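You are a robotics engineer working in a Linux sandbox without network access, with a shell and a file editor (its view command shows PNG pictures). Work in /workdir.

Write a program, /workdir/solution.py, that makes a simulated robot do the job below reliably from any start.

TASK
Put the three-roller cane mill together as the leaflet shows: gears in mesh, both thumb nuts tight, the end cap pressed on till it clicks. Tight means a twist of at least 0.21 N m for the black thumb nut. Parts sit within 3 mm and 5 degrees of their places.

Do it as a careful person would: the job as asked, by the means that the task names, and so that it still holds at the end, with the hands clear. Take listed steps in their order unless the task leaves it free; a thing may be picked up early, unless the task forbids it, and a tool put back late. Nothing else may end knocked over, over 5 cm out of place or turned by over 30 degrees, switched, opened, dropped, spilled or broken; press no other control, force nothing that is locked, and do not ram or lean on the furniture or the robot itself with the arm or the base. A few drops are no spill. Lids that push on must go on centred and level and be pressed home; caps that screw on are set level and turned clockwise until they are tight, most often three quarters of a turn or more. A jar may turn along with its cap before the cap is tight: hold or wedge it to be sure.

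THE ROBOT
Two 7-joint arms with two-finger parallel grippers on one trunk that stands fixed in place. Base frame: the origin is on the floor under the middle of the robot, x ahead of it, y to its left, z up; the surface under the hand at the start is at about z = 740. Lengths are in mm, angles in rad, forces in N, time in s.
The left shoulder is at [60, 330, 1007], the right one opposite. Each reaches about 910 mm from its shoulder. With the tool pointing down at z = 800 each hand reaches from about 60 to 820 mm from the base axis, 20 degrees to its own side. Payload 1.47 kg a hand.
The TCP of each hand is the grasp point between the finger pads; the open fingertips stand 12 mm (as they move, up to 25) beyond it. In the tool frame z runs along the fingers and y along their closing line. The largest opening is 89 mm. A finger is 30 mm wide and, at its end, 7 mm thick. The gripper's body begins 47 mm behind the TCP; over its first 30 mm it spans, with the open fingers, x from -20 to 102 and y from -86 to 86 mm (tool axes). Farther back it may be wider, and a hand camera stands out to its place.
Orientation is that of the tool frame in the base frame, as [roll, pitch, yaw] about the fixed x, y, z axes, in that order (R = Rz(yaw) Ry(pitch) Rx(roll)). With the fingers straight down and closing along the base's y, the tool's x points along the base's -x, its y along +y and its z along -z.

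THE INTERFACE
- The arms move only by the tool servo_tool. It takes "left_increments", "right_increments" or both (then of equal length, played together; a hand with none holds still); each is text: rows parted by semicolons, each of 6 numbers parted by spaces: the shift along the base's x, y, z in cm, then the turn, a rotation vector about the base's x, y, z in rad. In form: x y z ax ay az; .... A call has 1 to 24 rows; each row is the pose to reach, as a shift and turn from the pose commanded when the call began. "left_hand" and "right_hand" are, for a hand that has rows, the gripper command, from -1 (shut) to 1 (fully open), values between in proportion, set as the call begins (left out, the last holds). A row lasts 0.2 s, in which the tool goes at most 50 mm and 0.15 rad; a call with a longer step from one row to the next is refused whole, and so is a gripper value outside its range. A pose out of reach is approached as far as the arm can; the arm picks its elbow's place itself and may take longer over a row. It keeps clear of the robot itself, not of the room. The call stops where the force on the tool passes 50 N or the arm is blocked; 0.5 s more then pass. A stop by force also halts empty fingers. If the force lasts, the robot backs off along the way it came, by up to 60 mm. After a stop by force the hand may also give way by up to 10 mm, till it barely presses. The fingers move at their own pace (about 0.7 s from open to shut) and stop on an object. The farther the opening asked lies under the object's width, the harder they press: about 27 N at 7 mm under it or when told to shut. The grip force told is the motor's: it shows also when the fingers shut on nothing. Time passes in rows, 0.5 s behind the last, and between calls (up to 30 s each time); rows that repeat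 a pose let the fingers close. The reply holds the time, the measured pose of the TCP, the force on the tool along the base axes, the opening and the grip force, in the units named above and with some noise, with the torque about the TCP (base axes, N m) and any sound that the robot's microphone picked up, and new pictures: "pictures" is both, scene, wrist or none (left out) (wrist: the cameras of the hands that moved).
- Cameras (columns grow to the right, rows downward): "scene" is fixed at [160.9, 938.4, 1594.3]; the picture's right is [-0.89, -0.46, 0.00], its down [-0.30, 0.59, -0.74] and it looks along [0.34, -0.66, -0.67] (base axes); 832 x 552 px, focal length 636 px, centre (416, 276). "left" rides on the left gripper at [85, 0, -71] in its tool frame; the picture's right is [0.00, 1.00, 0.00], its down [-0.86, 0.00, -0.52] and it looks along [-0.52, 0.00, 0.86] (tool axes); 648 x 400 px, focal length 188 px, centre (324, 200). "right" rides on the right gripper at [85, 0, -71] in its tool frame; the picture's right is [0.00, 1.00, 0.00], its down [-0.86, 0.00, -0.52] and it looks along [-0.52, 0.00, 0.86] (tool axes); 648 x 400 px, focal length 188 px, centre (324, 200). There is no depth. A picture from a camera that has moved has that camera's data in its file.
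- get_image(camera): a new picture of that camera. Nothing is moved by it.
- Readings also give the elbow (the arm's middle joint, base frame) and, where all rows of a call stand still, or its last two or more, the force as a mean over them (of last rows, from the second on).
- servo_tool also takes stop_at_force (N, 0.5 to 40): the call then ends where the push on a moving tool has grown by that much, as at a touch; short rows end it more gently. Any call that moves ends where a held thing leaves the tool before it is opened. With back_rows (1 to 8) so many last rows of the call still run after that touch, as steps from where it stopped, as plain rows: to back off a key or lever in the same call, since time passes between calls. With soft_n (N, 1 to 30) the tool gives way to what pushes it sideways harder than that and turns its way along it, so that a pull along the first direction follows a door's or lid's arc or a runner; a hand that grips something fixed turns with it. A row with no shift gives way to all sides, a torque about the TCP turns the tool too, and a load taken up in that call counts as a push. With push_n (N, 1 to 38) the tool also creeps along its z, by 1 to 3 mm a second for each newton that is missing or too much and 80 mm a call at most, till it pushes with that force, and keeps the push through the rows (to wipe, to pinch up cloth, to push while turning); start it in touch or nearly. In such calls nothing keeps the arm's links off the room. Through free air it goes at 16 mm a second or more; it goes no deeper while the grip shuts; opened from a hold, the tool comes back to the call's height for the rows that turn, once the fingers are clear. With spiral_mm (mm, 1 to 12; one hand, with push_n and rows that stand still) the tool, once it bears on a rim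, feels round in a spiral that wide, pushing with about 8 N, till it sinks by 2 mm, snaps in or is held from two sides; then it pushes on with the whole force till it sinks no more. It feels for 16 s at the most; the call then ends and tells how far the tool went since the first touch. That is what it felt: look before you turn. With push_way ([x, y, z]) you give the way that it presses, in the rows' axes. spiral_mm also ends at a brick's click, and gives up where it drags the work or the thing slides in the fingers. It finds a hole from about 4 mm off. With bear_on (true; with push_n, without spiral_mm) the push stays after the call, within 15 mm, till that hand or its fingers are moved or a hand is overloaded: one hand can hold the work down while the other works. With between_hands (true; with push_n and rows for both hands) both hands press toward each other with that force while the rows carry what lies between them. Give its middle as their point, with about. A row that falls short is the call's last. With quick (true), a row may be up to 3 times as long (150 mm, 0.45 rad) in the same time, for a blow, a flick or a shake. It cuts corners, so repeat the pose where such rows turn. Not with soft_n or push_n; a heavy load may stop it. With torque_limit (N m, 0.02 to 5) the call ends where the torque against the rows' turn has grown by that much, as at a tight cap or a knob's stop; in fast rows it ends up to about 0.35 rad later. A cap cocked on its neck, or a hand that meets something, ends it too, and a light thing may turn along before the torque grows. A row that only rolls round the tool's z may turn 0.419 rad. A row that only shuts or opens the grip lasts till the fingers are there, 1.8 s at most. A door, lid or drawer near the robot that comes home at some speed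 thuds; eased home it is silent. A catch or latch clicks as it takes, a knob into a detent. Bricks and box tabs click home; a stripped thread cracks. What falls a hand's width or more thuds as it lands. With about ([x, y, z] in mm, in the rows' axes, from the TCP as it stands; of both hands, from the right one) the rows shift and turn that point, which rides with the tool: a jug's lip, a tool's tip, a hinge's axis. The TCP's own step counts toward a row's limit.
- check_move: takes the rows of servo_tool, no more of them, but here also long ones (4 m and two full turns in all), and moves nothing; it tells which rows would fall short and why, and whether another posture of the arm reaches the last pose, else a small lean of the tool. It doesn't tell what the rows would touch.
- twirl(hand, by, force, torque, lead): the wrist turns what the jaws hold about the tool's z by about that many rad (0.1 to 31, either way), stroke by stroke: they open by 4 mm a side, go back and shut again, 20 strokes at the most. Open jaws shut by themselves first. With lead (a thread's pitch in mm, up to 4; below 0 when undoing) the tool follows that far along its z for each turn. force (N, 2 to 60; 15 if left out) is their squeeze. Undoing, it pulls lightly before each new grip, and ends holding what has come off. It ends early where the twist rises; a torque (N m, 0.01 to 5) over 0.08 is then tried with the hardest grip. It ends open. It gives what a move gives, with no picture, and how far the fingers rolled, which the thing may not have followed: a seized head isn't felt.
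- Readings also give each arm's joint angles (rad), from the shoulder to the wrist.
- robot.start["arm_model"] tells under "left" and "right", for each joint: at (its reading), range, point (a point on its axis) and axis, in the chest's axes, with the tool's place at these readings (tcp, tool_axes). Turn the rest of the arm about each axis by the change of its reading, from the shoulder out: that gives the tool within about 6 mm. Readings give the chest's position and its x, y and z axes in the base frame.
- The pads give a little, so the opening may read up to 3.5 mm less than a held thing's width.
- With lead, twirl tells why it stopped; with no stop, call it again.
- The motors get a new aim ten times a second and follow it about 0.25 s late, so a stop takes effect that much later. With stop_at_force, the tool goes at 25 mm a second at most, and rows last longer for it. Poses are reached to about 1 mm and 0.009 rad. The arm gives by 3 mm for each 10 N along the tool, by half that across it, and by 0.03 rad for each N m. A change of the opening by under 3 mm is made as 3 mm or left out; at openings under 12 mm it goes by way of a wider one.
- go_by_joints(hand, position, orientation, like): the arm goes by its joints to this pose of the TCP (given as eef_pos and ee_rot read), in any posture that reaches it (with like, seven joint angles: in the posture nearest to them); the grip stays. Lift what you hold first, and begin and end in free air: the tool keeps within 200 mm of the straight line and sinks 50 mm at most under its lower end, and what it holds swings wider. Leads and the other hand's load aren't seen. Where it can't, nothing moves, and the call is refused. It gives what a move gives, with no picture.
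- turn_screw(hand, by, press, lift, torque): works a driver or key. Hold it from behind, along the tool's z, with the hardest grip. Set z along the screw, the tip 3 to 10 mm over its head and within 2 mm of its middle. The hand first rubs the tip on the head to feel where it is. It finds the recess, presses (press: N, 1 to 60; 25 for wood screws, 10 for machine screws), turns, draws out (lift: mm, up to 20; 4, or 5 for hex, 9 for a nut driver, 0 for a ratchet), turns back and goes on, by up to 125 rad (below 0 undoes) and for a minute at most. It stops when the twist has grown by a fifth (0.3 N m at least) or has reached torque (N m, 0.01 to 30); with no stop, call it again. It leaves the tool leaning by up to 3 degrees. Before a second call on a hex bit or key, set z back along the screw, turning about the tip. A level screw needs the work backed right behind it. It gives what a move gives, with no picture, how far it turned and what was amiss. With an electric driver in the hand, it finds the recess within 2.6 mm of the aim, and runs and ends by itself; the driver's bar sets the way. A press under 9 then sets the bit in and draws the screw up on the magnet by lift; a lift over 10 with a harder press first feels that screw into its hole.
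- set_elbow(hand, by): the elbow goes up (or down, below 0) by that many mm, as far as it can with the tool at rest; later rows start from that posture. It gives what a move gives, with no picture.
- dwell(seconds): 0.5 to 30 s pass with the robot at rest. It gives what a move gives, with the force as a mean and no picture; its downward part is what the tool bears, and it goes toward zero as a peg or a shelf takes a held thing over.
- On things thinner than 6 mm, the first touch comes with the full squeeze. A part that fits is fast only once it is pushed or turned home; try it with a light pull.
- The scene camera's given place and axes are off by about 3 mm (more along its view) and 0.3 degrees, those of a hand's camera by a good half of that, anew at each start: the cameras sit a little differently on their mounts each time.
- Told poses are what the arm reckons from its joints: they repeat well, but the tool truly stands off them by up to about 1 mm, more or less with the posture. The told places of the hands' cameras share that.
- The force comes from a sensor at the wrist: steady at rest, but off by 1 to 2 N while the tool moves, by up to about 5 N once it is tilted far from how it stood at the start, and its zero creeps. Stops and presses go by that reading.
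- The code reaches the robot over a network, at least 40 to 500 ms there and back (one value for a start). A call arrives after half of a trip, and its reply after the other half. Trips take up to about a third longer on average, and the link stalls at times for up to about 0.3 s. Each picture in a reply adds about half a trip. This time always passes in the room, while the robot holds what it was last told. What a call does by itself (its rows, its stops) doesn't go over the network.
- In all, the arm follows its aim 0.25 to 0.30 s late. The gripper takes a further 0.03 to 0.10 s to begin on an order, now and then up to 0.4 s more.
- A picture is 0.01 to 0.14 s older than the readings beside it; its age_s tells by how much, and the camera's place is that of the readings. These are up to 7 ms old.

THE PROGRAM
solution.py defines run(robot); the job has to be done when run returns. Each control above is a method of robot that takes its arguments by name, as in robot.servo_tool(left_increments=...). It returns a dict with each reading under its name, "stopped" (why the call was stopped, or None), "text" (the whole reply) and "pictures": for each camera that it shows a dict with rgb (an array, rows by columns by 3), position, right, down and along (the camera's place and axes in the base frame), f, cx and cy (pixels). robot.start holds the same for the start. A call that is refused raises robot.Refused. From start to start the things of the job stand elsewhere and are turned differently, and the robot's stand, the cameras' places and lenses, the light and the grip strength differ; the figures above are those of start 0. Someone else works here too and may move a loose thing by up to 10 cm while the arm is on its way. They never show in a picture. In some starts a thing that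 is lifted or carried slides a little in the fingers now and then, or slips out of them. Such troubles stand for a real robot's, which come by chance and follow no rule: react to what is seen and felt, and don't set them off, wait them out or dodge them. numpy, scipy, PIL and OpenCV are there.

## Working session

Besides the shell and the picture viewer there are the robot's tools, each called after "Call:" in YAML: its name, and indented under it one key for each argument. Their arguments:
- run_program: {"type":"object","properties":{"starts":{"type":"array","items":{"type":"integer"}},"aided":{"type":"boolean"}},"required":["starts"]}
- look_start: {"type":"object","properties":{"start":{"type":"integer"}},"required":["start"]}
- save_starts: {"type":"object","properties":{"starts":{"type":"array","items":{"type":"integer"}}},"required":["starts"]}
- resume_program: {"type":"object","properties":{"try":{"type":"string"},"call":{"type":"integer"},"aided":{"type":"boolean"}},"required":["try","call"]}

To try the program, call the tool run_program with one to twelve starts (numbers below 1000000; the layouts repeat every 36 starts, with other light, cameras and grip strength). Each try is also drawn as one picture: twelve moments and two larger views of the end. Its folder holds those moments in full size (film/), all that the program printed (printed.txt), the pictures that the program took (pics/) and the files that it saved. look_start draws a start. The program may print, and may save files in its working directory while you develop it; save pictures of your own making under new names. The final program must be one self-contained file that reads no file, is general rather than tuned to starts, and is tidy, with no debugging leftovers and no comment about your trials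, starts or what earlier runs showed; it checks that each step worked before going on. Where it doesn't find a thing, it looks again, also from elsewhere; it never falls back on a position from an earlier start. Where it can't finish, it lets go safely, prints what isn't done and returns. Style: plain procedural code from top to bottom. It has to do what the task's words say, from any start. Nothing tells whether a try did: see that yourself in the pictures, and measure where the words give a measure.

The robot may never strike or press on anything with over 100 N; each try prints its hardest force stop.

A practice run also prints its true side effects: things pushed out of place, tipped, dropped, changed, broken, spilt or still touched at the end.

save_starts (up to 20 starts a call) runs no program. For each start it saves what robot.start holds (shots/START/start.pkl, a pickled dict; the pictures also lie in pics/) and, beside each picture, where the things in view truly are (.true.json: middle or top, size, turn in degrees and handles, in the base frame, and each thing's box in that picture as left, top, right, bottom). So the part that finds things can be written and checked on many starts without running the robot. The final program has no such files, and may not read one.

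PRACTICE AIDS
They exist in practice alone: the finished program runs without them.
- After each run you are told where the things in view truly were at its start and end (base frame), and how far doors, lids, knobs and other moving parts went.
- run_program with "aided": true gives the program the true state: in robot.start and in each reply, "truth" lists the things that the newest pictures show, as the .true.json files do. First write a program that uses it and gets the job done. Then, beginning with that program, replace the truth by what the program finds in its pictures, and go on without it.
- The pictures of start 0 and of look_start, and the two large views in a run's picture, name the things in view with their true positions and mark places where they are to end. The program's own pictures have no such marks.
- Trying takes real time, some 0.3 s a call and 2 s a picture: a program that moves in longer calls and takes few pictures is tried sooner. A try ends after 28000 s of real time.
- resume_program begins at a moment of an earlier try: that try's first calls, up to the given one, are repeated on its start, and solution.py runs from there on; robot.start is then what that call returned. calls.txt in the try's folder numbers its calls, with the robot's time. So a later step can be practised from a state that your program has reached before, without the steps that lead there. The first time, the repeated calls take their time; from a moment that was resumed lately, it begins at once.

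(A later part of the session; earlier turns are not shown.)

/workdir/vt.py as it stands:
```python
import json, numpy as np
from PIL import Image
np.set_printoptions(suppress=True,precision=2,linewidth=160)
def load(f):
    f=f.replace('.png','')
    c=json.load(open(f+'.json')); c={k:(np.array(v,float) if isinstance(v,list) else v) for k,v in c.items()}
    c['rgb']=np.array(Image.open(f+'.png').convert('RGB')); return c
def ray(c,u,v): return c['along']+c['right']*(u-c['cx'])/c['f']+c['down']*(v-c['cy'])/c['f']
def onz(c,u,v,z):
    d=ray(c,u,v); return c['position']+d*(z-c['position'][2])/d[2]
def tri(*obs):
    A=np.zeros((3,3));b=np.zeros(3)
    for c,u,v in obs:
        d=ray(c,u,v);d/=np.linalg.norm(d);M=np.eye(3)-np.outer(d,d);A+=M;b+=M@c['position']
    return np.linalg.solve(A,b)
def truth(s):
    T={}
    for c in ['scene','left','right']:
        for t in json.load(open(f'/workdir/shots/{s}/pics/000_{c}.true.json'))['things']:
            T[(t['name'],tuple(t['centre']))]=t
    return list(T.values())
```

```bash
cd /workdir && cat src/80_job*
```

```text
# ---------------------------------------------------------------- handling parts

def nearest(poses, pose):
    return max(poses, key=lambda one: np.trace(one[:3, :3].T @ pose[:3, :3]))


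def rule_out(thing, why):
    """Drops a find that has come to nothing, so that others go first from now on."""
    forget(thing)
    NOW['missed'].append(thing)
    raise RuntimeError('the %s %s' % (thing['kind'], why))


def locate(thing, views, reach, swing):
    """Fits a loose thing in close views; the last of them has to show it."""
    shape, others = SHAPES[thing['kind']], bodies(thing)
    pose = settle(shape, thing['pose'], views, others, reach, swing)
    if shape['squat']:
        pose = identify(shape, pose, views, others)
    note('view', len(views), thing['kind'], pose, (pose - thing['pose'])[:3, 3], 'like', likeness(shape, pose, views[-1:], others), colour_match(shape, pose, views[-1:], others))  #DEV
    dev_draw('pick', views[-1], [(shape, pose)])  #DEV
    if likeness(shape, pose, views[-1:], others) < 0.6 * LEAST_LIKENESS[thing['kind']]:
        rule_out(thing, 'is not where it was')
    thing['pose'] = pose


def inspect(hand, thing, place, turn=None, opening=None):
    """Looks at a loose thing from above a place on it, and at its neighbours. Returns the view."""
    view = look_from_above(hand, np.r_[place[:2], top_of(thing)], 140, turn, opening)
    locate(thing, [view], 9, 0.15)
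    review(view)
    return view


def close_on(hand, hold, thing, view):
    """Brings the fingers round a thing, after a second look from just above it, and shuts them."""
    thing['pose'] = best_pick(hand, hold, thing, room_maps(height_map(thing)))[1]
    grasp, width = thing['pose'] @ inv(hold['grip']), hold['width']
    rise = min(50, top_of(thing) + 12 - apply(grasp, hand_cloud(width))[:, 2].min())
    move_in(hand, shifted(grasp, UP * rise), width + SPARE_OPENING)
    locate(thing, [view, look(hand)], 0, 0)
    thing['pose'] = nearest(poses_of(thing), grasp @ hold['grip'])
    if lean_of(inv(thing['pose']) @ grasp @ hold['grip']) > 0.25:
        raise RuntimeError('the %s lies otherwise than it seemed' % thing['kind'])
    grasp = thing['pose'] @ inv(hold['grip'])
    if follow(hand, [shifted(grasp, UP * rise), grasp], 4, stop_at_force=6):
        raise RuntimeError('the fingers met something beside the %s' % thing['kind'])
    follow(hand, [grasp] * 2, opening=width - 9)
    if abs(gap(hand) - width) > 4:
        follow(hand, [grasp] * 2, opening=width + SPARE_OPENING)
        raise RuntimeError('the fingers missed the %s' % thing['kind'])


def pick(hand, hold, thing, x):
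    """Looks closely at a thing and takes it up. A hold that fails counts as dearer from then on."""
    grasp = best_pick(hand, hold, thing, room_maps(height_map(thing)))[1] @ inv(hold['grip'])
    place = grasp[:3, 3] if thing['kind'] == 'crank' else middle_of(thing)
    turn = hand_turn(yaw_of(grasp), np.clip(np.arcsin(grasp[2, 0]), 0, 0.7))
    view = inspect(hand, thing, place, turn, hold['width'] + SPARE_OPENING)
    hold = choose_hold(thing, x, [hand])[2]
    if hold is None:
        raise RuntimeError('the %s hand finds no hold on the %s' % (hand, thing['kind']))
    try:
        close_on(hand, hold, thing, view)
    except RuntimeError:
        hold['failures'][hand] += 1
        NOW['missed'].append(dict(thing))
        raise
    forget(thing)
    grip = inv(tool(hand)) @ thing['pose']
    grip[1, 3] = hold['grip'][1, 3]
    ARMS[hand]['held'] = dict(kind=thing['kind'], hold=hold, width=hold['width'], grip=grip)
    fit_held(hand, look(hand))
    if follow(hand, [shifted(tool(hand), UP * 12)], 6):
        raise RuntimeError('the %s does not come up' % thing['kind'])


def move_in(hand, goal, opening=None):
    """Goes to a pose close to things: straight if that is clear, else over them."""
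    points, start = laden_cloud(hand), tool(hand)
    shift, turn = (goal - start)[:3, 3], rot_vector(goal[:3, :3] @ start[:3, :3].T)
    if norm(turn) < 0.9 and norm(shift) < 250 and (opening is None or abs(opening - gap(hand)) < 4):
        for via in (frame(start[:3, 3] + shift * [1, 1, 0.5], goal[:3, :3]), frame(start[:3, 3] + shift * [1, 1, 0], goal[:3, :3])):
            path = [frame(start[:3, 3] + (via - start)[:3, 3] * k, rot(turn * k) @ start[:3, :3]) for k in np.linspace(0, 1, 12)]
            if clearance(points, path, grown(height_map(), 8)).min() > 5 and spare_reach(hand, via) > 0:
                if follow(hand, [via, via, goal, goal], 30) or not arrived(hand, goal):
                    raise RuntimeError('the %s arm was stopped on its way' % hand)
                return
    travel(hand, goal, opening)


def hand_over(hand, **facts):
    """Counts the held part among the things on the table again. Returns it."""
    held, ARMS[hand]['held'] = ARMS[hand]['held'], None
    THINGS.append(dict(kind=held['kind'], pose=tool(hand) @ held['grip'], **facts))
    return THINGS[-1]


def withdraw(hand, width):
    """Opens the fingers from a width and draws them up."""
    follow(hand, [tool(hand)] * 2, opening=width + SPARE_OPENING)
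    follow(hand, [raised(hand, tool(hand), tool(hand)[2, 3] + 50)], 20)


def set_down(hand):
    """Puts the held part down on a clear spot of the table, and looks how it has come to rest."""
    held = ARMS[hand]['held']
    spot = best_spot(hand, held['hold'], held['kind'], height_map())[1]
    if spot is None:
        raise RuntimeError('there is no room to put the %s down' % held['kind'])
    note('SPOT', held['kind'], spot, spot @ inv(held['grip']))  #DEV
    travel(hand, shifted(spot @ inv(held['hold']['grip']), UP * 20))
    fit_held(hand, look(hand))
    carry_to(hand, shifted(spot, UP * 6))
    carry_to(hand, shifted(spot, -UP * 3), 1.0, stop_at_force=3)
    thing = hand_over(hand)
    withdraw(hand, held['width'])
    view = look_from_above(hand, apply(spot, SHAPES[held['kind']]['middle']), 180, None, 60)
    forget(thing)
    find(held['kind'], [view], [spot])
    if lacking(held['kind']):
        raise RuntimeError('the %s is not where it was left' % held['kind'])


def slide_out(thing):
    """Slides a thing that no hand can take over the table, under shut fingertips."""
    by = best_slide(thing)
    if by is None:
        rule_out(thing, 'can be neither taken nor slid')
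    _, hand, pose = best_press(thing, by)
    note('SLIDE', thing['kind'], thing['pose'], by, hand)  #DEV
    make_way(hand)
    travel(hand, shifted(pose, UP * 25), 0)
    locate(thing, [look(hand)], 3, 0.05)
    if not follow(hand, [shifted(pose, -UP * 10)], 3, stop_at_force=3):
        raise RuntimeError('the fingers missed the %s' % thing['kind'])
    stopped = follow(hand, [tool(hand)] * 10 + [shifted(tool(hand), by)], 8, push_n=10, push_way=[0, 0, -1])
    follow(hand, [raised(hand, tool(hand), tool(hand)[2, 3] + 30)], 10)
    if stopped:
        raise RuntimeError('the %s does not slide' % thing['kind'])
    thing['pose'] = shifted(thing['pose'], by)


# ---------------------------------------------------------------- fitting parts

def carry_to(hand, pose, step=5.0, **options):
    """Moves the held part to a pose."""
    return follow(hand, [pose @ inv(ARMS[hand]['held']['grip'])], step, **options)


def aim(hand, kind, x):
    """Brings the held part over its seat, measuring both. Returns the seat."""
    held, keyed = ARMS[hand]['held'], kind in ('gear', 'crank')
    seat, views = best_seat(hand, held['hold'], kind, x, height_map())[1], []
    mate = mate_height(seat)
    for height in (45, 15, 4):
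        start = on_square(seat) if keyed else seat
        over = shifted(start, UP * (mate + height - start[2, 3]))
        if height == 45:
            turn = (start @ inv(held['grip']))[:3, :3]
            for aside in (70, -70) if kind == 'plate' else (0,):
                views.append(look_from_above(hand, np.r_[seat[:2, 3], mate] + aside * turn[:, 1], 100, turn))
        elif height == 15:
            move_in(hand, over @ inv(held['grip']))
            views.append(look(hand))
        else:
            carry_to(hand, over)
            return seat
        fit_held(hand, views[-1])
        fit_mill(views)
        seat = nearest(seats_for(kind, x), seat)
        if keyed or kind == 'cap':
            seat = shifted(seat, fit_square(roller_under(seat), views))


def miss(hand, pose):
    """How far the held part is from a pose."""
    return (tool(hand) @ ARMS[hand]['held']['grip'] - pose)[:3, 3]


def push(hand, force, rows=4, **options):
    follow(hand, [tool(hand)] * rows, push_n=force, push_way=[0, 0, -1], **options)


def feel_in(hand, goal, turns=(0, 0, 0)):
    """Lowers the held part to a pose. Where it sticks it is pushed, then feels round, then takes the next turn."""
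    for turn in turns:
        pose = goal @ frame(turn=UP * turn)
        if turn:
            carry_to(hand, shifted(pose, UP * (miss(hand, pose)[2] + 4)), stop_at_force=12)
        carry_to(hand, shifted(pose, -UP * 3), 2.0, stop_at_force=5)
        note('LOWER', ARMS[hand]['held']['kind'], miss(hand, pose))  #DEV
        for options in ({}, dict(spiral_mm=4)):
            stuck = miss(hand, pose)[2]
            if stuck > (4.5 if options else 2.5):
                push(hand, 9, **options)
                note('SPIRAL' if options else 'PUSH', miss(hand, pose))  #DEV
                if 3 < miss(hand, pose)[2] < stuck - 1.5:
                    pose = shifted(pose, miss(hand, pose) * [1, 1, 0])
                    carry_to(hand, shifted(pose, -UP * 3), 2.0, stop_at_force=5)
        if 4.5 < miss(hand, pose)[2] < 12:
            fit_held(hand, look(hand))
        if miss(hand, pose)[2] < 4.5:
            return shifted(pose, miss(hand, pose) * [1, 1, 0])
    raise RuntimeError('the %s does not go in' % ARMS[hand]['held']['kind'])


def key_on(hand, seat):
    """Slips a gear or the crank onto its square, turns it to where it belongs and lowers it.

    It is turned a little too far and back, which leaves the square in the middle of its play.
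    """
    start = on_square(seat)
    at = feel_in(hand, start, (0, 0.12, -0.12, 0.25, -0.25, 0.45, -0.45, 0.7))
    seat = shifted(seat, (at - start)[:3, 3])
    above = shifted(seat, UP * (start - seat)[2, 3])
    beyond = np.clip(wrap(yaw_of(seat) - yaw_of(at)), -0.06, 0.06)
    if miss(hand, at)[2] < -6:
        carry_to(hand, at, 2.0, stop_at_force=12)
    for pose in (above @ frame(turn=UP * beyond), above):
        carry_to(hand, pose, torque_limit=0.5)
    feel_in(hand, seat, (0, 0.1, -0.1, 0.2, -0.2))


def holds_fast(hand):
    """Whether the held part withstands a light pull."""
    before = tool(hand)
    follow(hand, [shifted(before, UP * 12)], 1.0, stop_at_force=10)
    note('PULL', (tool(hand) - before)[:3, 3], NOW['reading'][hand + '_force'])  #DEV
    return (tool(hand) - before)[2, 3] < 3


def press_on(hand, seat):
    """Presses the cap onto its pin till it has clicked on, which shows by a pull."""
    for force in (16, 24, 32):
        carry_to(hand, seat, 1.5, stop_at_force=4)
        note('CAP touch', miss(hand, seat))  #DEV
        if miss(hand, seat)[2] > 4.5:
            push(hand, 9, spiral_mm=4)
            note('CAP spiral', miss(hand, seat))  #DEV
        if miss(hand, seat)[2] < 4.5:
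            seat = shifted(seat, miss(hand, seat) * [1, 1, 0])
            push(hand, force, 10)
            note('CAP push', miss(hand, seat))  #DEV
        push(hand, 4)
        if holds_fast(hand):
            return
    raise RuntimeError('the cap does not click on')


def screw_on(hand, seat):
    """Starts a thumb nut on its stud, which shows by a pull."""
    axes = tool(hand)[:3, :3] * [[1], [1], [0]]
    for offset in ((0, 0), (-1.7, 0), (1.7, 0), (0, 1.7), (0, -1.7), (-3.4, 0), (3.4, 0)):
        aimed = shifted(seat, axes[:, :2] @ offset)
        carry_to(hand, shifted(aimed, UP * 12))
        carry_to(hand, aimed, 1.0, stop_at_force=4)
        start, axis = tool(hand), seat[:3, 3] + miss(hand, seat)
        note('NUT touch', miss(hand, seat))  #DEV
        follow(hand, [turned(start, -UP * a, axis) for a in np.linspace(0.1, STROKE, 15)], push_n=5, torque_limit=0.3)
        note('NUT turned', miss(hand, seat), NOW['reading'][hand + '_force'])  #DEV
        if holds_fast(hand):
            return
    raise RuntimeError('the nut does not take its thread')


def twirl_tight(hand):
    """Turns a started nut with the wrist till the twist has risen. Returns whether it did."""
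    push(hand, 2)
    for _ in range(6):
        stopped = act('twirl', hand=hand, by=25, force=15, torque=TIGHT, lead=1.1)['stopped']
        note('TWIRL', tool(hand), gap(hand), stopped, extra_text())  #DEV
        if stopped and 'torque asked' in stopped:
            return True
    return False


def wind_tight(hand, nut, width):
    """The same for a hand that leans: it swings about the stud till the twist has stopped two strokes in a row."""
    axis, at, stops = nut['pose'][:3, 3], tool(hand), 0
    start = turned(at, UP * STROKE, axis)
    for stroke in range(1, 50):
        sunk = shifted(start, -UP * min(5, 0.25 * stroke))
        arc = [turned(sunk, -UP * angle, axis) for angle in np.linspace(0, STROKE, 14)]
        follow(hand, [at] * 2, opening=width + 12, commanded=at)
        follow(hand, arc[:1 + round(13 * wrap(yaw_of(start) - yaw_of(at)) / STROKE)][::-1] + arc[:1], commanded=at)
        follow(hand, arc[:1] * 3, opening=width - 9, commanded=arc[0])
        stopped = follow(hand, arc[1:], commanded=arc[0], torque_limit=TIGHT)
        at, stops = (tool(hand), stops + 1) if stopped else (arc[-1], 0)
        note('WIND', stroke, stops, NOW['reading'][hand + '_torque'], NOW['reading'][hand + '_force'])  #DEV
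        if stops == 2:
            return True
    return False


FITTERS = {'nut': screw_on, 'gear': key_on, 'crank': key_on, 'cap': press_on}


def fit_part(hand, kind, x):
    """Fits the held part to its seat, lets it go and looks at it."""
    seat, width = aim(hand, kind, x), ARMS[hand]['held']['width']
    FITTERS.get(kind, feel_in)(hand, seat)
    thing = hand_over(hand, seat=inv(the_bed()['pose']) @ seat)
    if kind == 'nut' and not (twirl_tight(hand) if lean_of(tool(hand)) > 3 else wind_tight(hand, thing, width)):
        NOW['faults'].append('a thumb nut does not get tight')
    if kind == 'gear':
        roller_under(seat)['seat'][:3, :3] = thing['seat'][:3, :3]
    move_mill(the_bed()['pose'])
    withdraw(hand, width)
    if not is_seated(thing, look(hand)) and not is_seated(thing, look_from_above(hand, seat[:3, 3], 150)):
        forget(thing)
        raise RuntimeError('the %s is not seen in its seat' % kind)


def take_on(hand, hold, thing, x):
    """Picks a thing up, and fits it at x if the hold allows; else it is put down where it is handier."""
    make_way(hand)
    pick(hand, hold, thing, x)
    if best_seat(hand, ARMS[hand]['held']['hold'], thing['kind'], x, height_map())[0] < np.inf:
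        fit_part(hand, thing['kind'], x)
    else:
        set_down(hand)


def make_reachable(thing, x):
    """Looks closely at a thing that seems to offer no hold. If that is so, a neighbour is moved or the thing slid out."""
    hand = min(HANDS, key=lambda one: abs(norm((ARMS[one]['shoulder'] - middle_of(thing))[:2]) - 450))
    make_way(hand)
    inspect(hand, thing, middle_of(thing), None, 60)
    if choose_hold(thing, x)[0] == np.inf:
        other = in_the_way(thing, x)
        note('BLOCKED', thing['kind'], other and other['kind'])  #DEV
        if other:
            take_on(*choose_hold(other, None)[1:], other, None)
        else:
            slide_out(thing)


def advance(step):
    """Takes the handiest of the parts that a step still needs, and fits it or puts it where that can be done.

    One that the fingers keep missing is slid to another place first.
    """
    wanted = dict(open_seats(step)[::-1])
    if 'gear' in wanted:
        seat = seats_for('gear', wanted['gear'])[0]
        make_way(builder())
        views = [look_from_above(builder(), seat[:3, 3], 130)]
        fit_mill(views)
        fit_square(roller_under(seat), views)
    cost, hand, hold, thing = np.inf, None, None, None
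    spares = sorted((one for one in loose() if one['kind'] in wanted), key=lambda one: quarter_turns(one['pose']))
    if not spares:
        raise RuntimeError('no %s is found' % ' or '.join(wanted))
    for one in spares:
        plan = choose_hold(one, wanted[one['kind']], limit=cost)
        if plan[0] < cost:
            cost, hand, hold, thing = *plan, one
    if thing is None:
        make_reachable(spares[0], wanted[spares[0]['kind']])
    elif times_missed(thing['kind'], thing['pose']) % 4 == 3:
        NOW['missed'].append(dict(thing))
        slide_out(thing)
    else:
        note('STEP', thing['kind'], wanted[thing['kind']], 'cost', cost, hand, hold['cost'], thing['pose'])  #DEV
        take_on(hand, hold, thing, wanted[thing['kind']])


def recover():
    """Gets the hands free and clear; a part that is still held is put down."""
    for hand in HANDS:
        held = ARMS[hand]['held']
        if not holding(hand) and (held or NOW['reading'][hand + '_gripper_force'] > 5):
            ARMS[hand]['held'] = None
            follow(hand, [tool(hand)] * 2, opening=gap(hand) + 20)
        if tool(hand)[2, 3] < 980:
            stuck = follow(hand, [raised(hand, tool(hand), tool(hand)[2, 3] + 30)], 5, stop_at_force=12)
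            if stuck and holding(hand):
                hand_over(hand)
                withdraw(hand, held['width'])
        if holding(hand):
            make_way(hand)
            set_down(hand)


def assemble(views):
    """Works through the leaflet's steps. After a mishap it looks everything over; it gives up when it gets no further."""
    tries, lost = 0, True
    lost = NOW.pop('upset', True)  #DEV
    while next_step() and tries < PATIENCE and not NOW['faults']:
        NOW['upset'] = lost; dev_state(); del NOW['upset']  #DEV
        if len(fitted()) >= NOW.get('upto', 99): return  #DEV
        done = len(fitted())
        try:
            if lost:
                recover()
                survey(views)
                lost = False
            advance(next_step())
        except (RuntimeError, NOW['robot'].Refused) as trouble:
            note('TROUBLE', trouble)  #DEV
            print('Trying again:', trouble)
            lost = True
        tries, views = 0 if len(fitted()) > done else tries + 1, []
    dev_state()  #DEV


def finish():
    """Takes the hands clear, and tells what is left undone."""
    for _ in range(3):
        try:
            recover()
            for hand in HANDS:
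                park(hand)
            break
        except (RuntimeError, NOW['robot'].Refused) as trouble:
            note('TROUBLE', trouble)  #DEV
            print('While taking the hands clear:', trouble)
    undone = NOW['faults'] + ['a %s is not fitted' % kind for step in STEPS for kind, _ in open_seats(step)]
    note('END', undone)  #DEV
    print('Not done: %s.' % '; '.join(undone) if undone else 'The mill is together.')


def run(robot):
    NOW.update(robot=robot, reading=robot.start, missed=[], faults=[], surveys=0)
    for hand in HANDS:
        learn_arm(hand, robot.start)
        calibrate(hand, robot.start['pictures'][hand], robot.start)
    assemble([hand_view(hand, robot.start['pictures'][hand], robot.start) for hand in HANDS])
    finish()
```

```bash
cd /workdir && cat src/40_find*; cat build.sh smoke.py lg lr; ls; ls tries 2>/dev/null | tail -30
```

```text
# ---------------------------------------------------------------- finding things

PLAN_STEP = 3.0
PLAN = np.stack(np.meshgrid(np.arange(205, 960, PLAN_STEP), np.arange(-450, 900, PLAN_STEP), [TABLE], indexing='ij'), -1)[:, :, 0]


def bodies(*but):
    return [(SHAPES[t['kind']], t['pose']) for t in THINGS if not any(t is b for b in but)]


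def loose():
    return [thing for thing in THINGS if thing['kind'] != 'bed' and 'seat' not in thing]


def fitted():
    return [thing for thing in THINGS if 'seat' in thing]


def the_bed():
    return next(thing for thing in THINGS if thing['kind'] == 'bed')


def middle_of(thing):
    return apply(thing['pose'], SHAPES[thing['kind']]['middle'])


def top_of(thing):
    return apply(thing['pose'], SHAPES[thing['kind']]['cloud'])[:, 2].max()


def open_seats(step):
    """Those parts of a step of the leaflet that are not fitted yet."""
    return [(kind, x) for kind, x in step if not any(t['kind'] == kind and abs(t['seat'][0, 3] - x) < 9 for t in fitted())]


def next_step():
    return next((step for step in STEPS if open_seats(step)), None)


def forget(thing):
    THINGS[:] = [kept for kept in THINGS if kept is not thing]


def seen(view, points, others):
    """Which of the points the view shows."""
    result = in_picture(view, project(view, points)) & (apply(view['back'], points)[:, 2] > 15)
    result[result] = ~hidden(points[result], view['eye'], view['hand'] + others, 1.5)
    return result


def stuff_maps(view):
    """For each stuff, how likely it is at each pixel."""
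    if 'stuffs' not in view:
        image = np.log(view['image'] + 6)
        spots = shift_grid(np.arange(300, 800, 12), np.arange(-300, 750, 12), [TABLE])
        spots = spots[seen(view, spots, bodies())]
        spots = spots[np.argsort(norm(spots - view['eye'], axis=1))[:1200]]
        r, g, b = np.moveaxis(image - np.median(sample(image, project(view, spots)), 0), 2, 0)
        colour, odds = np.dstack([(r + g + b) / 3, r - g, g - b]), {}
        glare = np.uint8((view['image'].mean(2) > 238) & (colour[..., 0] > 0.4))
        glare = cv2.morphologyEx(glare, cv2.MORPH_OPEN, np.ones((4, 4)))
        sunny = cv2.dilate(glare, np.ones((47, 47)))
        for stuff, (mean, spread) in COLOURS.items():
            off = colour - np.float32(mean)
            off[..., 0] -= sunny * np.clip(off[..., 0], 0, SUNLIGHT)
            odds[stuff] = (1 + ((off / np.float32(spread)) ** 2).sum(2) / 6) ** -5
        odds['table'] += 5 * glare
        total = sum(odds.values()) + 1e-4
        view['stuffs'] = {stuff: odds[stuff] / total for stuff in odds}
    return view['stuffs']


def pixel_worth(view):
    """How much each pixel tells of what is new on the table: most from straight above, nothing where a known thing is."""
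    if 'worth' not in view:
        pixels = np.stack(np.meshgrid(*[np.arange(1.5, n, 4) for n in view['size']]), -1)
        rays = np.dstack([(pixels - view['centre']) / view['f'], np.ones(pixels.shape[:2])]) @ view['pose'][:3, :3].T
        free = ~hidden(view['eye'] + 300 * rays.reshape(-1, 3), view['eye'], view['hand'], 3)
        worth = free.reshape(rays.shape[:2]) * np.maximum(0, -rays[..., 2] / norm(rays, axis=2)) ** 3
        view['worth'] = cv2.resize(worth.astype(np.float32), tuple(view['size']))
    worth = view['worth'].copy()
    for shape, pose in bodies():
        for solid in shape['solids']:
            corners = apply(pose, np.vstack(solid_lines(solid, np.zeros(3))[:2]))
            if apply(view['back'], corners)[:, 2].min() > 5:
                cv2.fillConvexPoly(worth, cv2.convexHull(np.rint(project(view, corners)).astype(np.int32)), 0)
    return worth


def plan_of(views, stuff, height):
    """A plan of the table that tells where the views agree on a stuff at a height."""
    total, weights = 0.0, 0.02
    for view in views:
        worth = pixel_worth(view)
        lens = np.array([[view['f'], 0, view['centre'][0]], [0, view['f'], view['centre'][1]], [0, 0, 1]])
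        cells = np.array([[0, PLAN_STEP, PLAN[0, 0, 0]], [PLAN_STEP, 0, PLAN[0, 0, 1]], [0, 0, TABLE + height], [0, 0, 1]])
        both = cv2.warpPerspective(np.dstack([stuff_maps(view)[stuff] * worth, worth]),
                                   lens @ view['back'][:3] @ cells, PLAN.shape[1::-1],
                                   flags=cv2.INTER_LINEAR | cv2.WARP_INVERSE_MAP)
        total, weights = total + both[..., 0], weights + both[..., 1]
    return total / weights


def height_map(*but):
    """How high things stand on the plan, in cells of half its step."""
    heights = np.zeros(2 * np.array(PLAN.shape[:2]), np.float32)
    for thing in THINGS:
        if not any(thing is other for other in but):
            points = apply(thing['pose'], SHAPES[thing['kind']]['cloud'])
            np.maximum.at(heights, cells_of(points), points[:, 2] - TABLE)
    return cv2.morphologyEx(heights, cv2.MORPH_CLOSE, np.ones((3, 3), np.uint8))


def table_extent():
    """How far each cell of a height map lies inside the things' outline, and so surely over the table."""
    heights = height_map()
    hull = cv2.convexHull(np.argwhere(heights > 0)[:, ::-1].astype(np.int32))
    return depth_in(cv2.fillConvexPoly(np.zeros(heights.shape, np.uint8), hull, 1))


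def depth_in(cells):
    return cv2.distanceTransform(np.uint8(cells), cv2.DIST_L2, 5) * PLAN_STEP / 2


def cells_of(points):
    return tuple(np.clip(np.rint((points[..., k] - PLAN[0, 0, k]) * (2 / PLAN_STEP)).astype(int), 0, 2 * PLAN.shape[k] - 1)
                 for k in (0, 1))


def bare_places(views):
    """The cells of the plan where nothing known stands, and that have the table's colour around them."""
    taken = height_map()[::2, ::2] > 0
    table = cv2.morphologyEx(np.uint8(taken | (plan_of(views, 'table', 0) > 0.4)), cv2.MORPH_OPEN, np.ones((5, 5)))
    return (cv2.morphologyEx(table, cv2.MORPH_CLOSE, np.ones((25, 25))) > 0) & ~taken


def guesses(shape, rest, views):
    """Rough poses in which a shape, in one of its rests, covers patches of its own colour."""
    stuff = shape['marks'][0][0]
    patches = [apply(rest, cloud([solid], 4.0)) for solid in shape['solids'] if solid['stuff'] == stuff]
    centre = max(patches, key=len).mean(0) * [1, 1, 0]
    heights = {round(h / 4) * 4 for h in np.percentile(patches[0][:, 2], (35, 80))}
    free = bare_places(views) if shape['radius'] < 100 else height_map()[::2, ::2] == 0
    plan = np.mean([plan_of(views, stuff, height) for height in heights], 0) * free
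    period = shape['period'] if rest[2, 2] > 0.9 else 2 * np.pi
    yaws = np.arange(0, period - 0.01, np.pi / 12) if period > 2 else [0.0]
    half = int(norm((np.vstack(patches) - centre)[:, :2], axis=1).max() / PLAN_STEP) + 7
    plan, fits = np.pad(plan, half, 'edge'), []
    for yaw in yaws:
        inside, hole = np.zeros((2, 2 * half + 1, 2 * half + 1), np.float32)
        for patch in patches:
            cells = ((patch - centre) @ rot(UP * yaw).T)[:, 1::-1] / PLAN_STEP + half
            cv2.fillConvexPoly(inside, cv2.convexHull(np.rint(cells).astype(np.int32)), 1)
        around = cv2.dilate(inside, np.ones((9, 9))) - inside
        hole[half, half] = 0.4 * shape['shiny'] * rest[2, 2]
        pattern = inside / inside.sum() - (1.6 if stuff == 'black' else 0.5) * around / around.sum() - hole
        fits.append(cv2.matchTemplate(plan, pattern, cv2.TM_CCORR))
    fit = np.max(fits, 0) * free
    poses, first = [], fit.max()
    for _ in range(7 if half < 20 else 4):
        peak = np.unravel_index(fit.argmax(), fit.shape)
        if fit[peak] < max(0.06, 0.3 * first):
            break
        yaw = yaws[np.argmax([f[peak] for f in fits])]
        poses += [frame(PLAN[peak], UP * (yaw + flip)) @ frame(-centre) @ rest
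                  for flip in ((0, np.pi) if period > 4 else (0,))]
        fit[norm(PLAN - PLAN[peak], axis=2) < max(25, half * PLAN_STEP * 0.6)] = 0
    return poses


def marks_of(shape, pose):
    """Points of a shape, by the stuff that they show. A shiny part shows its own only where it faces up."""
    marks = [(stuff, apply(pose, points)) for stuff, points in shape['marks']]
    points = np.vstack([points for _, points in marks])
    return [(marks[0][0], points[points[:, 2] > points[:, 2].max() - 6])] if shape['shiny'] else marks


def best_views(shape, pose, views, others, count):
    """Those of the views that show a shape best."""
    marks = marks_of(shape, pose)[0][1]
    worth = np.array([seen(view, marks, others).mean() / norm(view['eye'] - marks.mean(0)) for view in views])
    return [views[k] for k in np.argsort(-worth)[:count] if worth[k] > 0.3 * worth.max()]


def colour_match(shape, pose, views, others):
    """How well the colours bear out a shape at a pose, from 0 to 1; None if it is out of sight."""
    chances = []
    for stuff, marks in marks_of(shape, pose):
        values = [sample(stuff_maps(view)[stuff], project(view, marks[seen(view, marks, others)])) for view in views]
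        if sum(map(len, values)) > 0.3 * len(marks):
            chances.append(np.concatenate(values).mean())
    return chances[0] * (0.5 + 0.5 * np.mean(chances[1:] or [1])) if chances else None


def likeness(shape, pose, views, others):
    """How well colours and edges bear out a shape at a pose: about 0.5 if it is there, near 0 if not."""
    edges = edge_scores(shape, pose, views, [pose], others)[0]
    return np.sqrt((colour_match(shape, pose, views, others) or 0) * max(0, edges))


def settle(shape, pose, views, others, reach=9.0, swing=0.15):
    """Fits a thing that rests on the table, from a pose that is up to reach and swing off."""
    free = shape['period'] > 0 or abs(pose[2, 2]) < 0.95
    about = apply(pose, max((marks for _, marks in shape['marks'] if _ == shape['marks'][0][0]), key=len).mean(0))
    step = min(norm(view['eye'] - about) for view in views) / 130
    length = norm(apply(pose, shape['cloud'][::7]) - about, axis=1).max()
    swing = np.pi / 4 if 0 < shape['period'] < 2 else swing
    turns = np.outer(steps(swing * free, 1.5 * step / length), UP)
    pose, _ = search(shape, pose, views, shift_grid(steps(reach, step), steps(reach, step)), turns, others, about)
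    along = pose[:3, 0] if shape['period'] or not free else pose[:3, 2]
    tips = len(shape['rests']) > 1 and free
    spread = [5, 5, 1.5 if tips else 0.5, 0, 0.03 * tips, 0.1 * free]
    return refine(shape, pose, views, spread, others, rot(UP * np.arctan2(along[1], along[0])))[0]


def rests_about(shape, pose):
    """The poses in which a part may have come to rest with its middle where that of the pose is."""
    place = np.r_[apply(pose, shape['middle'])[:2], TABLE]
    return [frame(place, UP * yaw) @ shifted(rest, -apply(rest, shape['middle']) * [1, 1, 0])
            for rest in shape['rests'] for yaw in (np.arange(0, 6.2, np.pi / 6) if quarter_turns(rest) == 1 else [0])]


def identify(shape, pose, views, others):
    """Fits a squat part, which may have come to rest in any way, near a pose."""
    fits = [settle(shape, rest, views, others, 9, 0.26) for rest in rests_about(shape, pose)]
    return max(fits, key=lambda fit: edge_scores(shape, fit, views, [fit], others)[0] + 0.03 * quarter_turns(fit))


def clashes(shape, pose, others):
    points = apply(pose, np.vstack([marks for _, marks in shape['marks']]))
    return any((distance(other['solids'], at, points) < -0.5).mean() > 0.08 for other, at in others)


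def find(kind, views, hints=(), sure=1.0):
    """Adds to THINGS those of a kind that are missing there and that the views show so surely; hints are likely poses."""
    shape, others, found = SHAPES[kind], bodies(), []
    for pose in [*hints, *(pose for rest in shape['rests'][:1 if shape['squat'] else None] for pose in guesses(shape, rest, views))]:
        chosen = best_views(shape, pose, views, others, 3)
        if chosen and not clashes(shape, pose, others):
            pose = settle(shape, pose, chosen, others)
            if shape['squat'] and 0.2 < likeness(shape, pose, chosen, others) < LEAST_LIKENESS[kind] + 0.1:
                pose = identify(shape, pose, chosen, others)
            found.append((likeness(shape, pose, chosen, others), pose))
    note('find', kind, [(round(s, 2), p[:3, 3].round().tolist(), quarter_turns(p)) for s, p in sorted(found, key=lambda f: -f[0])[:5]])  #DEV
    for score, pose in sorted(found, key=lambda f: -f[0] * 0.7 ** times_missed(kind, f[1])):
        if score > sure * LEAST_LIKENESS[kind] and lacking(kind) and not clashes(shape, pose, bodies()):
            THINGS.append(dict(kind=kind, pose=pose))
            THINGS[-1]['score'] = score  #DEV


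def times_missed(kind, pose):
    """How often such a thing was not seen from close by, or could not be taken, at that place."""
    return sum(gone['kind'] == kind and norm((gone['pose'] - pose)[:2, 3]) < 15 for gone in NOW['missed'])


def lacking(kind):
    known = THINGS + [arm['held'] for arm in ARMS.values() if arm.get('held')]
    return COUNTS.get(kind, 1) - sum(thing['kind'] == kind for thing in known)
#!/bin/bash
# build.sh          -> dev solution.py ; build.sh final -> solution.py without dev lines
cd /workdir
if [ "$1" = final ]; then cat $(ls src/*.py | grep -v dev) | grep -v '#DEV$' > solution.py
else cat src/*.py $2 > solution.py; fi
python -c "import ast;ast.parse(open('solution.py').read())" && wc -l solution.py
# runs solution.py against a mock robot that moves exactly and shows the survey pictures of an earlier run
import os,sys,pickle,runpy,glob,numpy as np,cv2,shutil
os.environ['OMP_NUM_THREADS']='1'
from scipy.spatial.transform import Rotation as R
from vt import load
class Robot:
    class Refused(Exception): pass
    def __init__(s):
        s.start=pickle.load(open('/workdir/shots/11/start.pkl','rb')); s.r={k:v for k,v in s.start.items() if k!='pictures'}|{'text':'','stopped':None}; s.n=0
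        s.pics=[p for p in sorted(glob.glob('/workdir/runs/019_start11/pics/*.png'),key=lambda p:int(p.split('/')[-1].split('_')[0])) if '/000_' not in p and 'scene' not in p][:4]
    def servo_tool(s,**a):
        s.r=dict(s.r,stopped='touch' if 'stop_at_force' in a and a['stop_at_force']<5.5 else None)
        for h in ('left','right'):
            if h+'_increments' in a:
                row=np.array(a[h+'_increments'].split(';')[-1].split(),float)
                s.r[h+'_eef_pos']=list(np.array(s.r[h+'_eef_pos'])+10*row[:3]); s.r[h+'_ee_rot']=list((R.from_rotvec(row[3:])*R.from_euler('xyz',s.r[h+'_ee_rot'])).as_euler('xyz'))
            if h+'_hand' in a: s.r[h+'_opening']=(a[h+'_hand']+1)*44.4
        return s.r
    def get_image(s,camera):
        s.n+=1
        return {'pictures':{camera:load(s.pics[s.n-1]) if s.n<=4 else s.start['pictures'][camera]}}
    def go_by_joints(s,**a): return s.r
shutil.rmtree('/tmp/smoke',ignore_errors=True); os.makedirs('/tmp/smoke'); os.chdir('/tmp/smoke')
src=open('/workdir/solution.py').read().replace('PATIENCE = 16','PATIENCE = 2'); g={}
exec(compile(src,'solution.py','exec'),g); g['run'](Robot())
#!/bin/bash
# lg RUN [pattern] [width]
grep -E "${2:-.}" runs/$1/log.txt | sed 's/stopped in row \([0-9]*\)[^:]*: the force on the tool changed[^|]*/TOUCH\1/; s/stopped in row \([0-9]*\)[^:]*: the force on the tool passed[^|]*/FORCE\1/; s/stopped in row \([0-9]*\)[^:]*: /STOP\1 /; s/ q \[[^]]*\]//; s/  follow left/L/; s/  follow right/R/; s/, /,/g' | cut -c1-${3:-200}
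#!/bin/bash
# lr RUN from to [width] [exclude]: log lines of calls from..to
./lg $1 . ${4:-200} | awk -v a=$2 -v b=$3 '{n=substr($2,2)+0; if (n>=a && n<=b) print}' | grep -vE "${5:-^$}"
build.sh
chaos_data.py
dev.py
gfit.py
lg
lib0.py
lib1.py
lr
mont.py
pics
py
resume.py
runs
shots
smoke.py
solution.py
src
start0
sub.py
t.py
tchaos.py
tfind.py
theld.py
tplan.py
v
vt.py
```

```bash
cd /workdir && ./lg 025_start53 'STEP|held|SEATED|LOWER|PUSH|SPIRAL|TROUBLE|travel.*heights|mill' 170 | head -90; cat sub.py; cat resume.py
```

```text
   0.0 #0 travel left heights [342,343,344,343,342,339,336,331]
  12.7 #3 travel right heights [296,299,302,305,309,312,316,320]
  23.6 #6 travel right heights [320,321,322,324,325,327]
  28.6 #7 travel left heights [327,325,323,322,321,320]
  33.5 #9 travel left heights [321,320,320,320,320]
  37.9 #11 travel left heights [319,319,320,320]
  42.0 #13 STEP dark roller 0 cost 0.01 left 0.00 <719.4 333.6 739.6|0.0 0.0 0.0>
  42.0 #13 travel left heights [320,294,267,238,209]
  72.0 #20 held fresh dark roller change [1.44,0.02,0.06] [0.16,0.51,-0.0] share 0.66 edges 0.63
  74.6 #21 travel left heights [118,118,118,154,214,222]
  80.8 #23 held  dark roller change [-0.36,-0.12,1.29] [-0.37,0.45,0.0] share 0.68 edges 0.56
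  80.8 #23 mill <567.5 264.5 739.9|0.0 0.0 96.4> moved [-0.61,0.32,-0.4] share 0.82 edges 0.71
  83.7 #25 held  dark roller change [0.21,0.16,0.54] [0.04,1.03,0.0] share 0.60 edges 0.55
  83.7 #25 mill <567.6 264.2 740.1|0.0 0.0 96.3> moved [0.08,-0.24,0.2] share 0.80 edges 0.71
  88.6 #27 LOWER dark roller [-0.01,0.16,0.32]
  91.4 #30 SEATED dark roller [0.07,0.04,-0.3] 0.00 like 0.44
  91.4 #30 STEP pale roller -48 cost 0.02 left 0.00 <563.3 492.0 739.7|0.0 0.0 0.0>
  91.4 #30 travel left heights [196,174,178,183,188]
 105.4 #37 held fresh pale roller change [0.21,-0.28,0.05] [-0.08,0.4,-0.0] share 0.43 edges 0.47
 108.0 #38 travel left heights [119,122,119,119,143,213]
 115.8 #41 held  pale roller change [-0.63,0.12,1.27] [0.31,0.84,0.0] share 0.69 edges 0.61
 115.8 #41 mill <567.8 264.5 740.0|0.0 0.0 96.0> moved [0.28,0.29,-0.16] share 0.75 edges 0.67
 119.2 #43 held  pale roller change [-0.66,0.0,1.18] [0.08,0.81,0.0] share 0.51 edges 0.56
 119.2 #43 mill <567.9 264.4 739.8|0.0 0.0 96.1> moved [0.04,-0.14,-0.16] share 0.75 edges 0.66
 124.0 #45 LOWER pale roller [0.37,-0.03,-0.03]
 126.8 #48 SEATED pale roller [-0.3,-0.3,1.76] 0.00 like 0.56
 126.8 #48 STEP pale roller 48 cost 0.04 left 0.00 <538.6 674.7 740.4|0.0 0.0 -0.0>
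 126.8 #48 travel left heights [174,195,175,178,181,184,187]
 141.3 #55 held fresh pale roller change [0.92,-0.3,0.03] [0.2,0.58,-0.0] share 0.47 edges 0.50
 143.1 #56 travel left heights [119,119,119,119,122,122,159,221]
 151.3 #59 held  pale roller change [-0.02,0.13,-3.79] [-0.04,-4.67,0.0] share 0.05 edges 0.07
 151.3 #59 mill <567.6 264.7 739.8|0.0 0.0 96.1> moved [-0.27,0.32,0.04] share 0.70 edges 0.59
 154.3 #61 held  pale roller change [1.43,-0.64,-8.15] [-0.18,-3.26,0.01] share 0.25 edges 0.28
 154.3 #61 mill <567.8 264.5 740.0|0.0 0.0 96.2> moved [0.15,-0.26,0.16] share 0.62 edges 0.58
 157.7 #63 LOWER pale roller [2.64,0.33,20.36]
 159.3 #64 PUSH [2.51,0.31,20.25]
 176.3 #65 SPIRAL [2.44,0.49,16.36]
 179.2 #67 LOWER pale roller [1.11,-0.35,16.15]
 180.8 #68 PUSH [3.54,0.53,15.96]
 197.8 #69 SPIRAL [4.35,1.46,12.37]
 199.3 #71 held  pale roller change [0.33,-0.52,-0.86] [-0.06,-5.41,0.0] share 0.30 edges 0.30
 201.1 #72 LOWER pale roller [5.69,3.28,19.31]
 202.8 #73 PUSH [7.22,3.33,19.24]
 219.8 #74 SPIRAL [6.84,2.73,16.04]
 221.2 #75 TROUBLE the pale roller does not go in
 223.4 #76 travel left heights [215,130,120,120,120]
 230.6 #79 held  pale roller change [-0.01,0.0,-5.77] [-0.01,-4.6,0.0] share 0.07 edges 0.11
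 238.0 #83 travel left heights [158,163,166,168,169]
 246.1 #86 travel left heights [252,288,317]
 251.3 #87 travel right heights [327,325,324,322,321,320]
 256.2 #89 travel right heights [320,321,322,323,325,326]
 261.4 #90 travel left heights [328,325,323,321,320,320]
 266.6 #92 travel left heights [320,320,320,320]
 270.8 #94 travel left heights [320,320,320,320]
 274.9 #96 mill <567.8 263.7 740.6|0.0 0.0 96.1> moved [0.07,-0.8,0.62] share 0.70 edges 0.61
 274.9 #96 STEP pale roller 48 cost 0.03 left 0.00 <543.7 512.4 739.8|0.0 0.0 0.0>
 274.9 #96 travel left heights [320,261,205]
 290.4 #103 held fresh pale roller change [0.2,-0.17,0.02] [-0.15,0.23,-0.0] share 0.48 edges 0.54
 293.0 #104 travel left heights [118,118,158,204,236]
 297.5 #106 held  pale roller change [-0.43,0.06,1.36] [0.14,1.03,0.0] share 0.69 edges 0.64
 297.5 #106 mill <567.6 264.2 739.8|0.0 0.0 96.0> moved [-0.25,0.54,-0.79] share 0.70 edges 0.58
 300.5 #108 held  pale roller change [-0.61,-0.28,1.61] [-0.07,1.05,-0.0] share 0.64 edges 0.52
 300.5 #108 mill <567.6 264.4 739.6|0.0 0.0 96.1> moved [0.04,0.23,-0.24] share 0.66 edges 0.60
 305.2 #110 LOWER pale roller [0.37,-0.12,1.95]
 308.1 #113 SEATED pale roller [-0.04,-0.08,1.45] 0.00 like 0.42
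 308.1 #113 STEP pillar -118 cost 0.02 left 0.00 <464.0 665.1 739.8|0.0 0.0 -0.0>
 308.1 #113 travel left heights [174,165,159,154,149,144]
 321.9 #120 held fresh pillar change [0.79,-0.24,-0.05] [0.32,-0.02,0.0] share 0.66 edges 0.53
 323.6 #121 travel left heights [91,91,91,91,108,108,108,91,91,106,160]
 334.2 #124 held  pillar change [-0.32,0.11,-1.36] [-0.07,-5.62,0.0] share 0.25 edges 0.20
 334.2 #124 mill <567.7 264.5 740.1|0.0 0.0 96.2> moved [0.1,0.06,0.47] share 0.64 edges 0.60
 334.2 #124 travel left heights [191,209,208]
 338.0 #126 held  pillar change [-0.59,0.11,-0.68] [0.01,-5.5,-0.0] share 0.26 edges 0.18
 338.0 #126 mill <567.6 264.5 739.9|0.0 0.0 96.2> moved [-0.11,0.07,-0.14] share 0.61 edges 0.62
 353.0 #130 LOWER pillar [-0.3,-0.65,-1.94]
 356.2 #133 SEATED pillar [0.16,-0.03,-0.13] -0.00 like 0.40
 356.2 #133 STEP pillar 118 cost 0.16 left 0.00 <474.6 581.7 739.9|0.0 0.0 0.0>
 356.2 #133 travel left heights [156,195,174,154,144,144,143]
 370.7 #140 held fresh pillar change [-0.21,-0.05,-0.02] [0.08,0.1,0.0] share 0.59 edges 0.45
 372.4 #141 travel left heights [91,91,91,91,125]
 377.6 #143 held  pillar change [0.81,0.07,-0.7] [0.16,0.25,-0.0] share 0.74 edges 0.49
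 377.6 #143 mill <567.4 264.7 739.7|0.0 0.0 96.2> moved [-0.22,0.2,-0.18] share 0.83 edges 0.72
 377.6 #143 travel left heights [145,169,208]
 381.6 #145 held  pillar change [0.78,0.04,-0.68] [0.14,0.15,-0.0] share 0.79 edges 0.56
 381.6 #145 mill <567.5 264.6 740.1|0.0 0.0 96.1> moved [0.09,-0.12,0.34] share 0.62 edges 0.56
 396.4 #149 LOWER pillar [0.89,0.18,-0.62]
 399.5 #152 SEATED pillar [0.14,-0.1,-0.78] -0.00 like 0.53
 399.5 #152 STEP plate 0 cost 0.24 left 0.00 <439.4 313.7 739.7|0.0 0.0 81.3>
 399.5 #152 travel left heights [154,146]
 410.3 #159 held fresh plate change [-0.34,0.01,0.02] [0.02,-0.16,-0.0] share 0.82 edges 0.70
def sub(f,a,b):
    import glob
    f=glob.glob(f'/workdir/src/{f}*')[0]
    s=open(f).read(); assert s.count(a)==1,(f,a,s.count(a)); open(f,'w').write(s.replace(a,b))
def between(f, a, b, new):
    import glob
    p=glob.glob(f'/workdir/src/{f}*')[0]; s=open(p).read()
    assert s.count(a)>=1,(f,a)
    i=s.index(a); j=s.index(b,i) if b else len(s)
    open(p,'w').write(s[:i]+new+s[j:])
# resume.py RUN:CALL ... [extra.py]: builds a solution.py that goes on from saved states
import sys,base64,zlib,glob,os,subprocess
B=[]
for a in sys.argv[1:]:
    if ':' in a:
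        r,c=a.split(':'); B.append(base64.b64encode(zlib.compress(open(f'runs/{r}/state_{int(c):03d}.pkl','rb').read())).decode())
t=f'''
FORCE_UPSET = {'upset' in sys.argv}
def restore(robot):
    import base64, zlib
    S = [_pickle.loads(zlib.decompress(base64.b64decode(b))) for b in {B!r}]
    eye = {{h: np.array(robot.start['pictures'][h]['position']) for h in robot.start.get('pictures', {{}}) if h in HANDS}}
    def off(s):
        if 'left_eef_pos' in robot.start: return sum(norm(np.array(s[3][h + '_eef_pos']) - robot.start[h + '_eef_pos']) for h in HANDS)
        return sum(norm((tool_pose(s[3], h) @ s[1][h]['mount'])[:3, 3] - eye[h]) for h in eye)
    k = int(np.argmin([off(s) for s in S])); a, b, c, r = S[k][:4]
    NOW['missed'] = []; THINGS[:] = a; ARMS.update(b); NOW.update(robot=robot, reading=r, calls=c, mode=k); NOW['table'] = table_extent(); NOW.update(S[k][4] if len(S[k]) > 4 else {{}})
    for h in HANDS:
        ARMS[h]['calibrated'] = True
        if 'mount error' in ARMS[h]: ARMS[h]['mount'] = ARMS[h]['mount'] @ ARMS[h].pop('mount error')
    NOW['missed'] = []; NOW.setdefault('faults', []); NOW.setdefault('surveys', 1); NOW['upset'] = NOW.get('upset', False) or FORCE_UPSET
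    for t in fitted(): t['seat'][2, 3] = SEAT_HEIGHTS[t['kind']]
def run(robot):
    restore(robot)
    assemble([])
    finish()
'''
for a in sys.argv[1:]:
    if a.endswith('.py'): t+=open(a).read()
    if a.isdigit(): t+=f"NOW['upto'] = {a}\n"
open('/tmp/extra.py','w').write(t); subprocess.run(['./build.sh','dev','/tmp/extra.py'])
```

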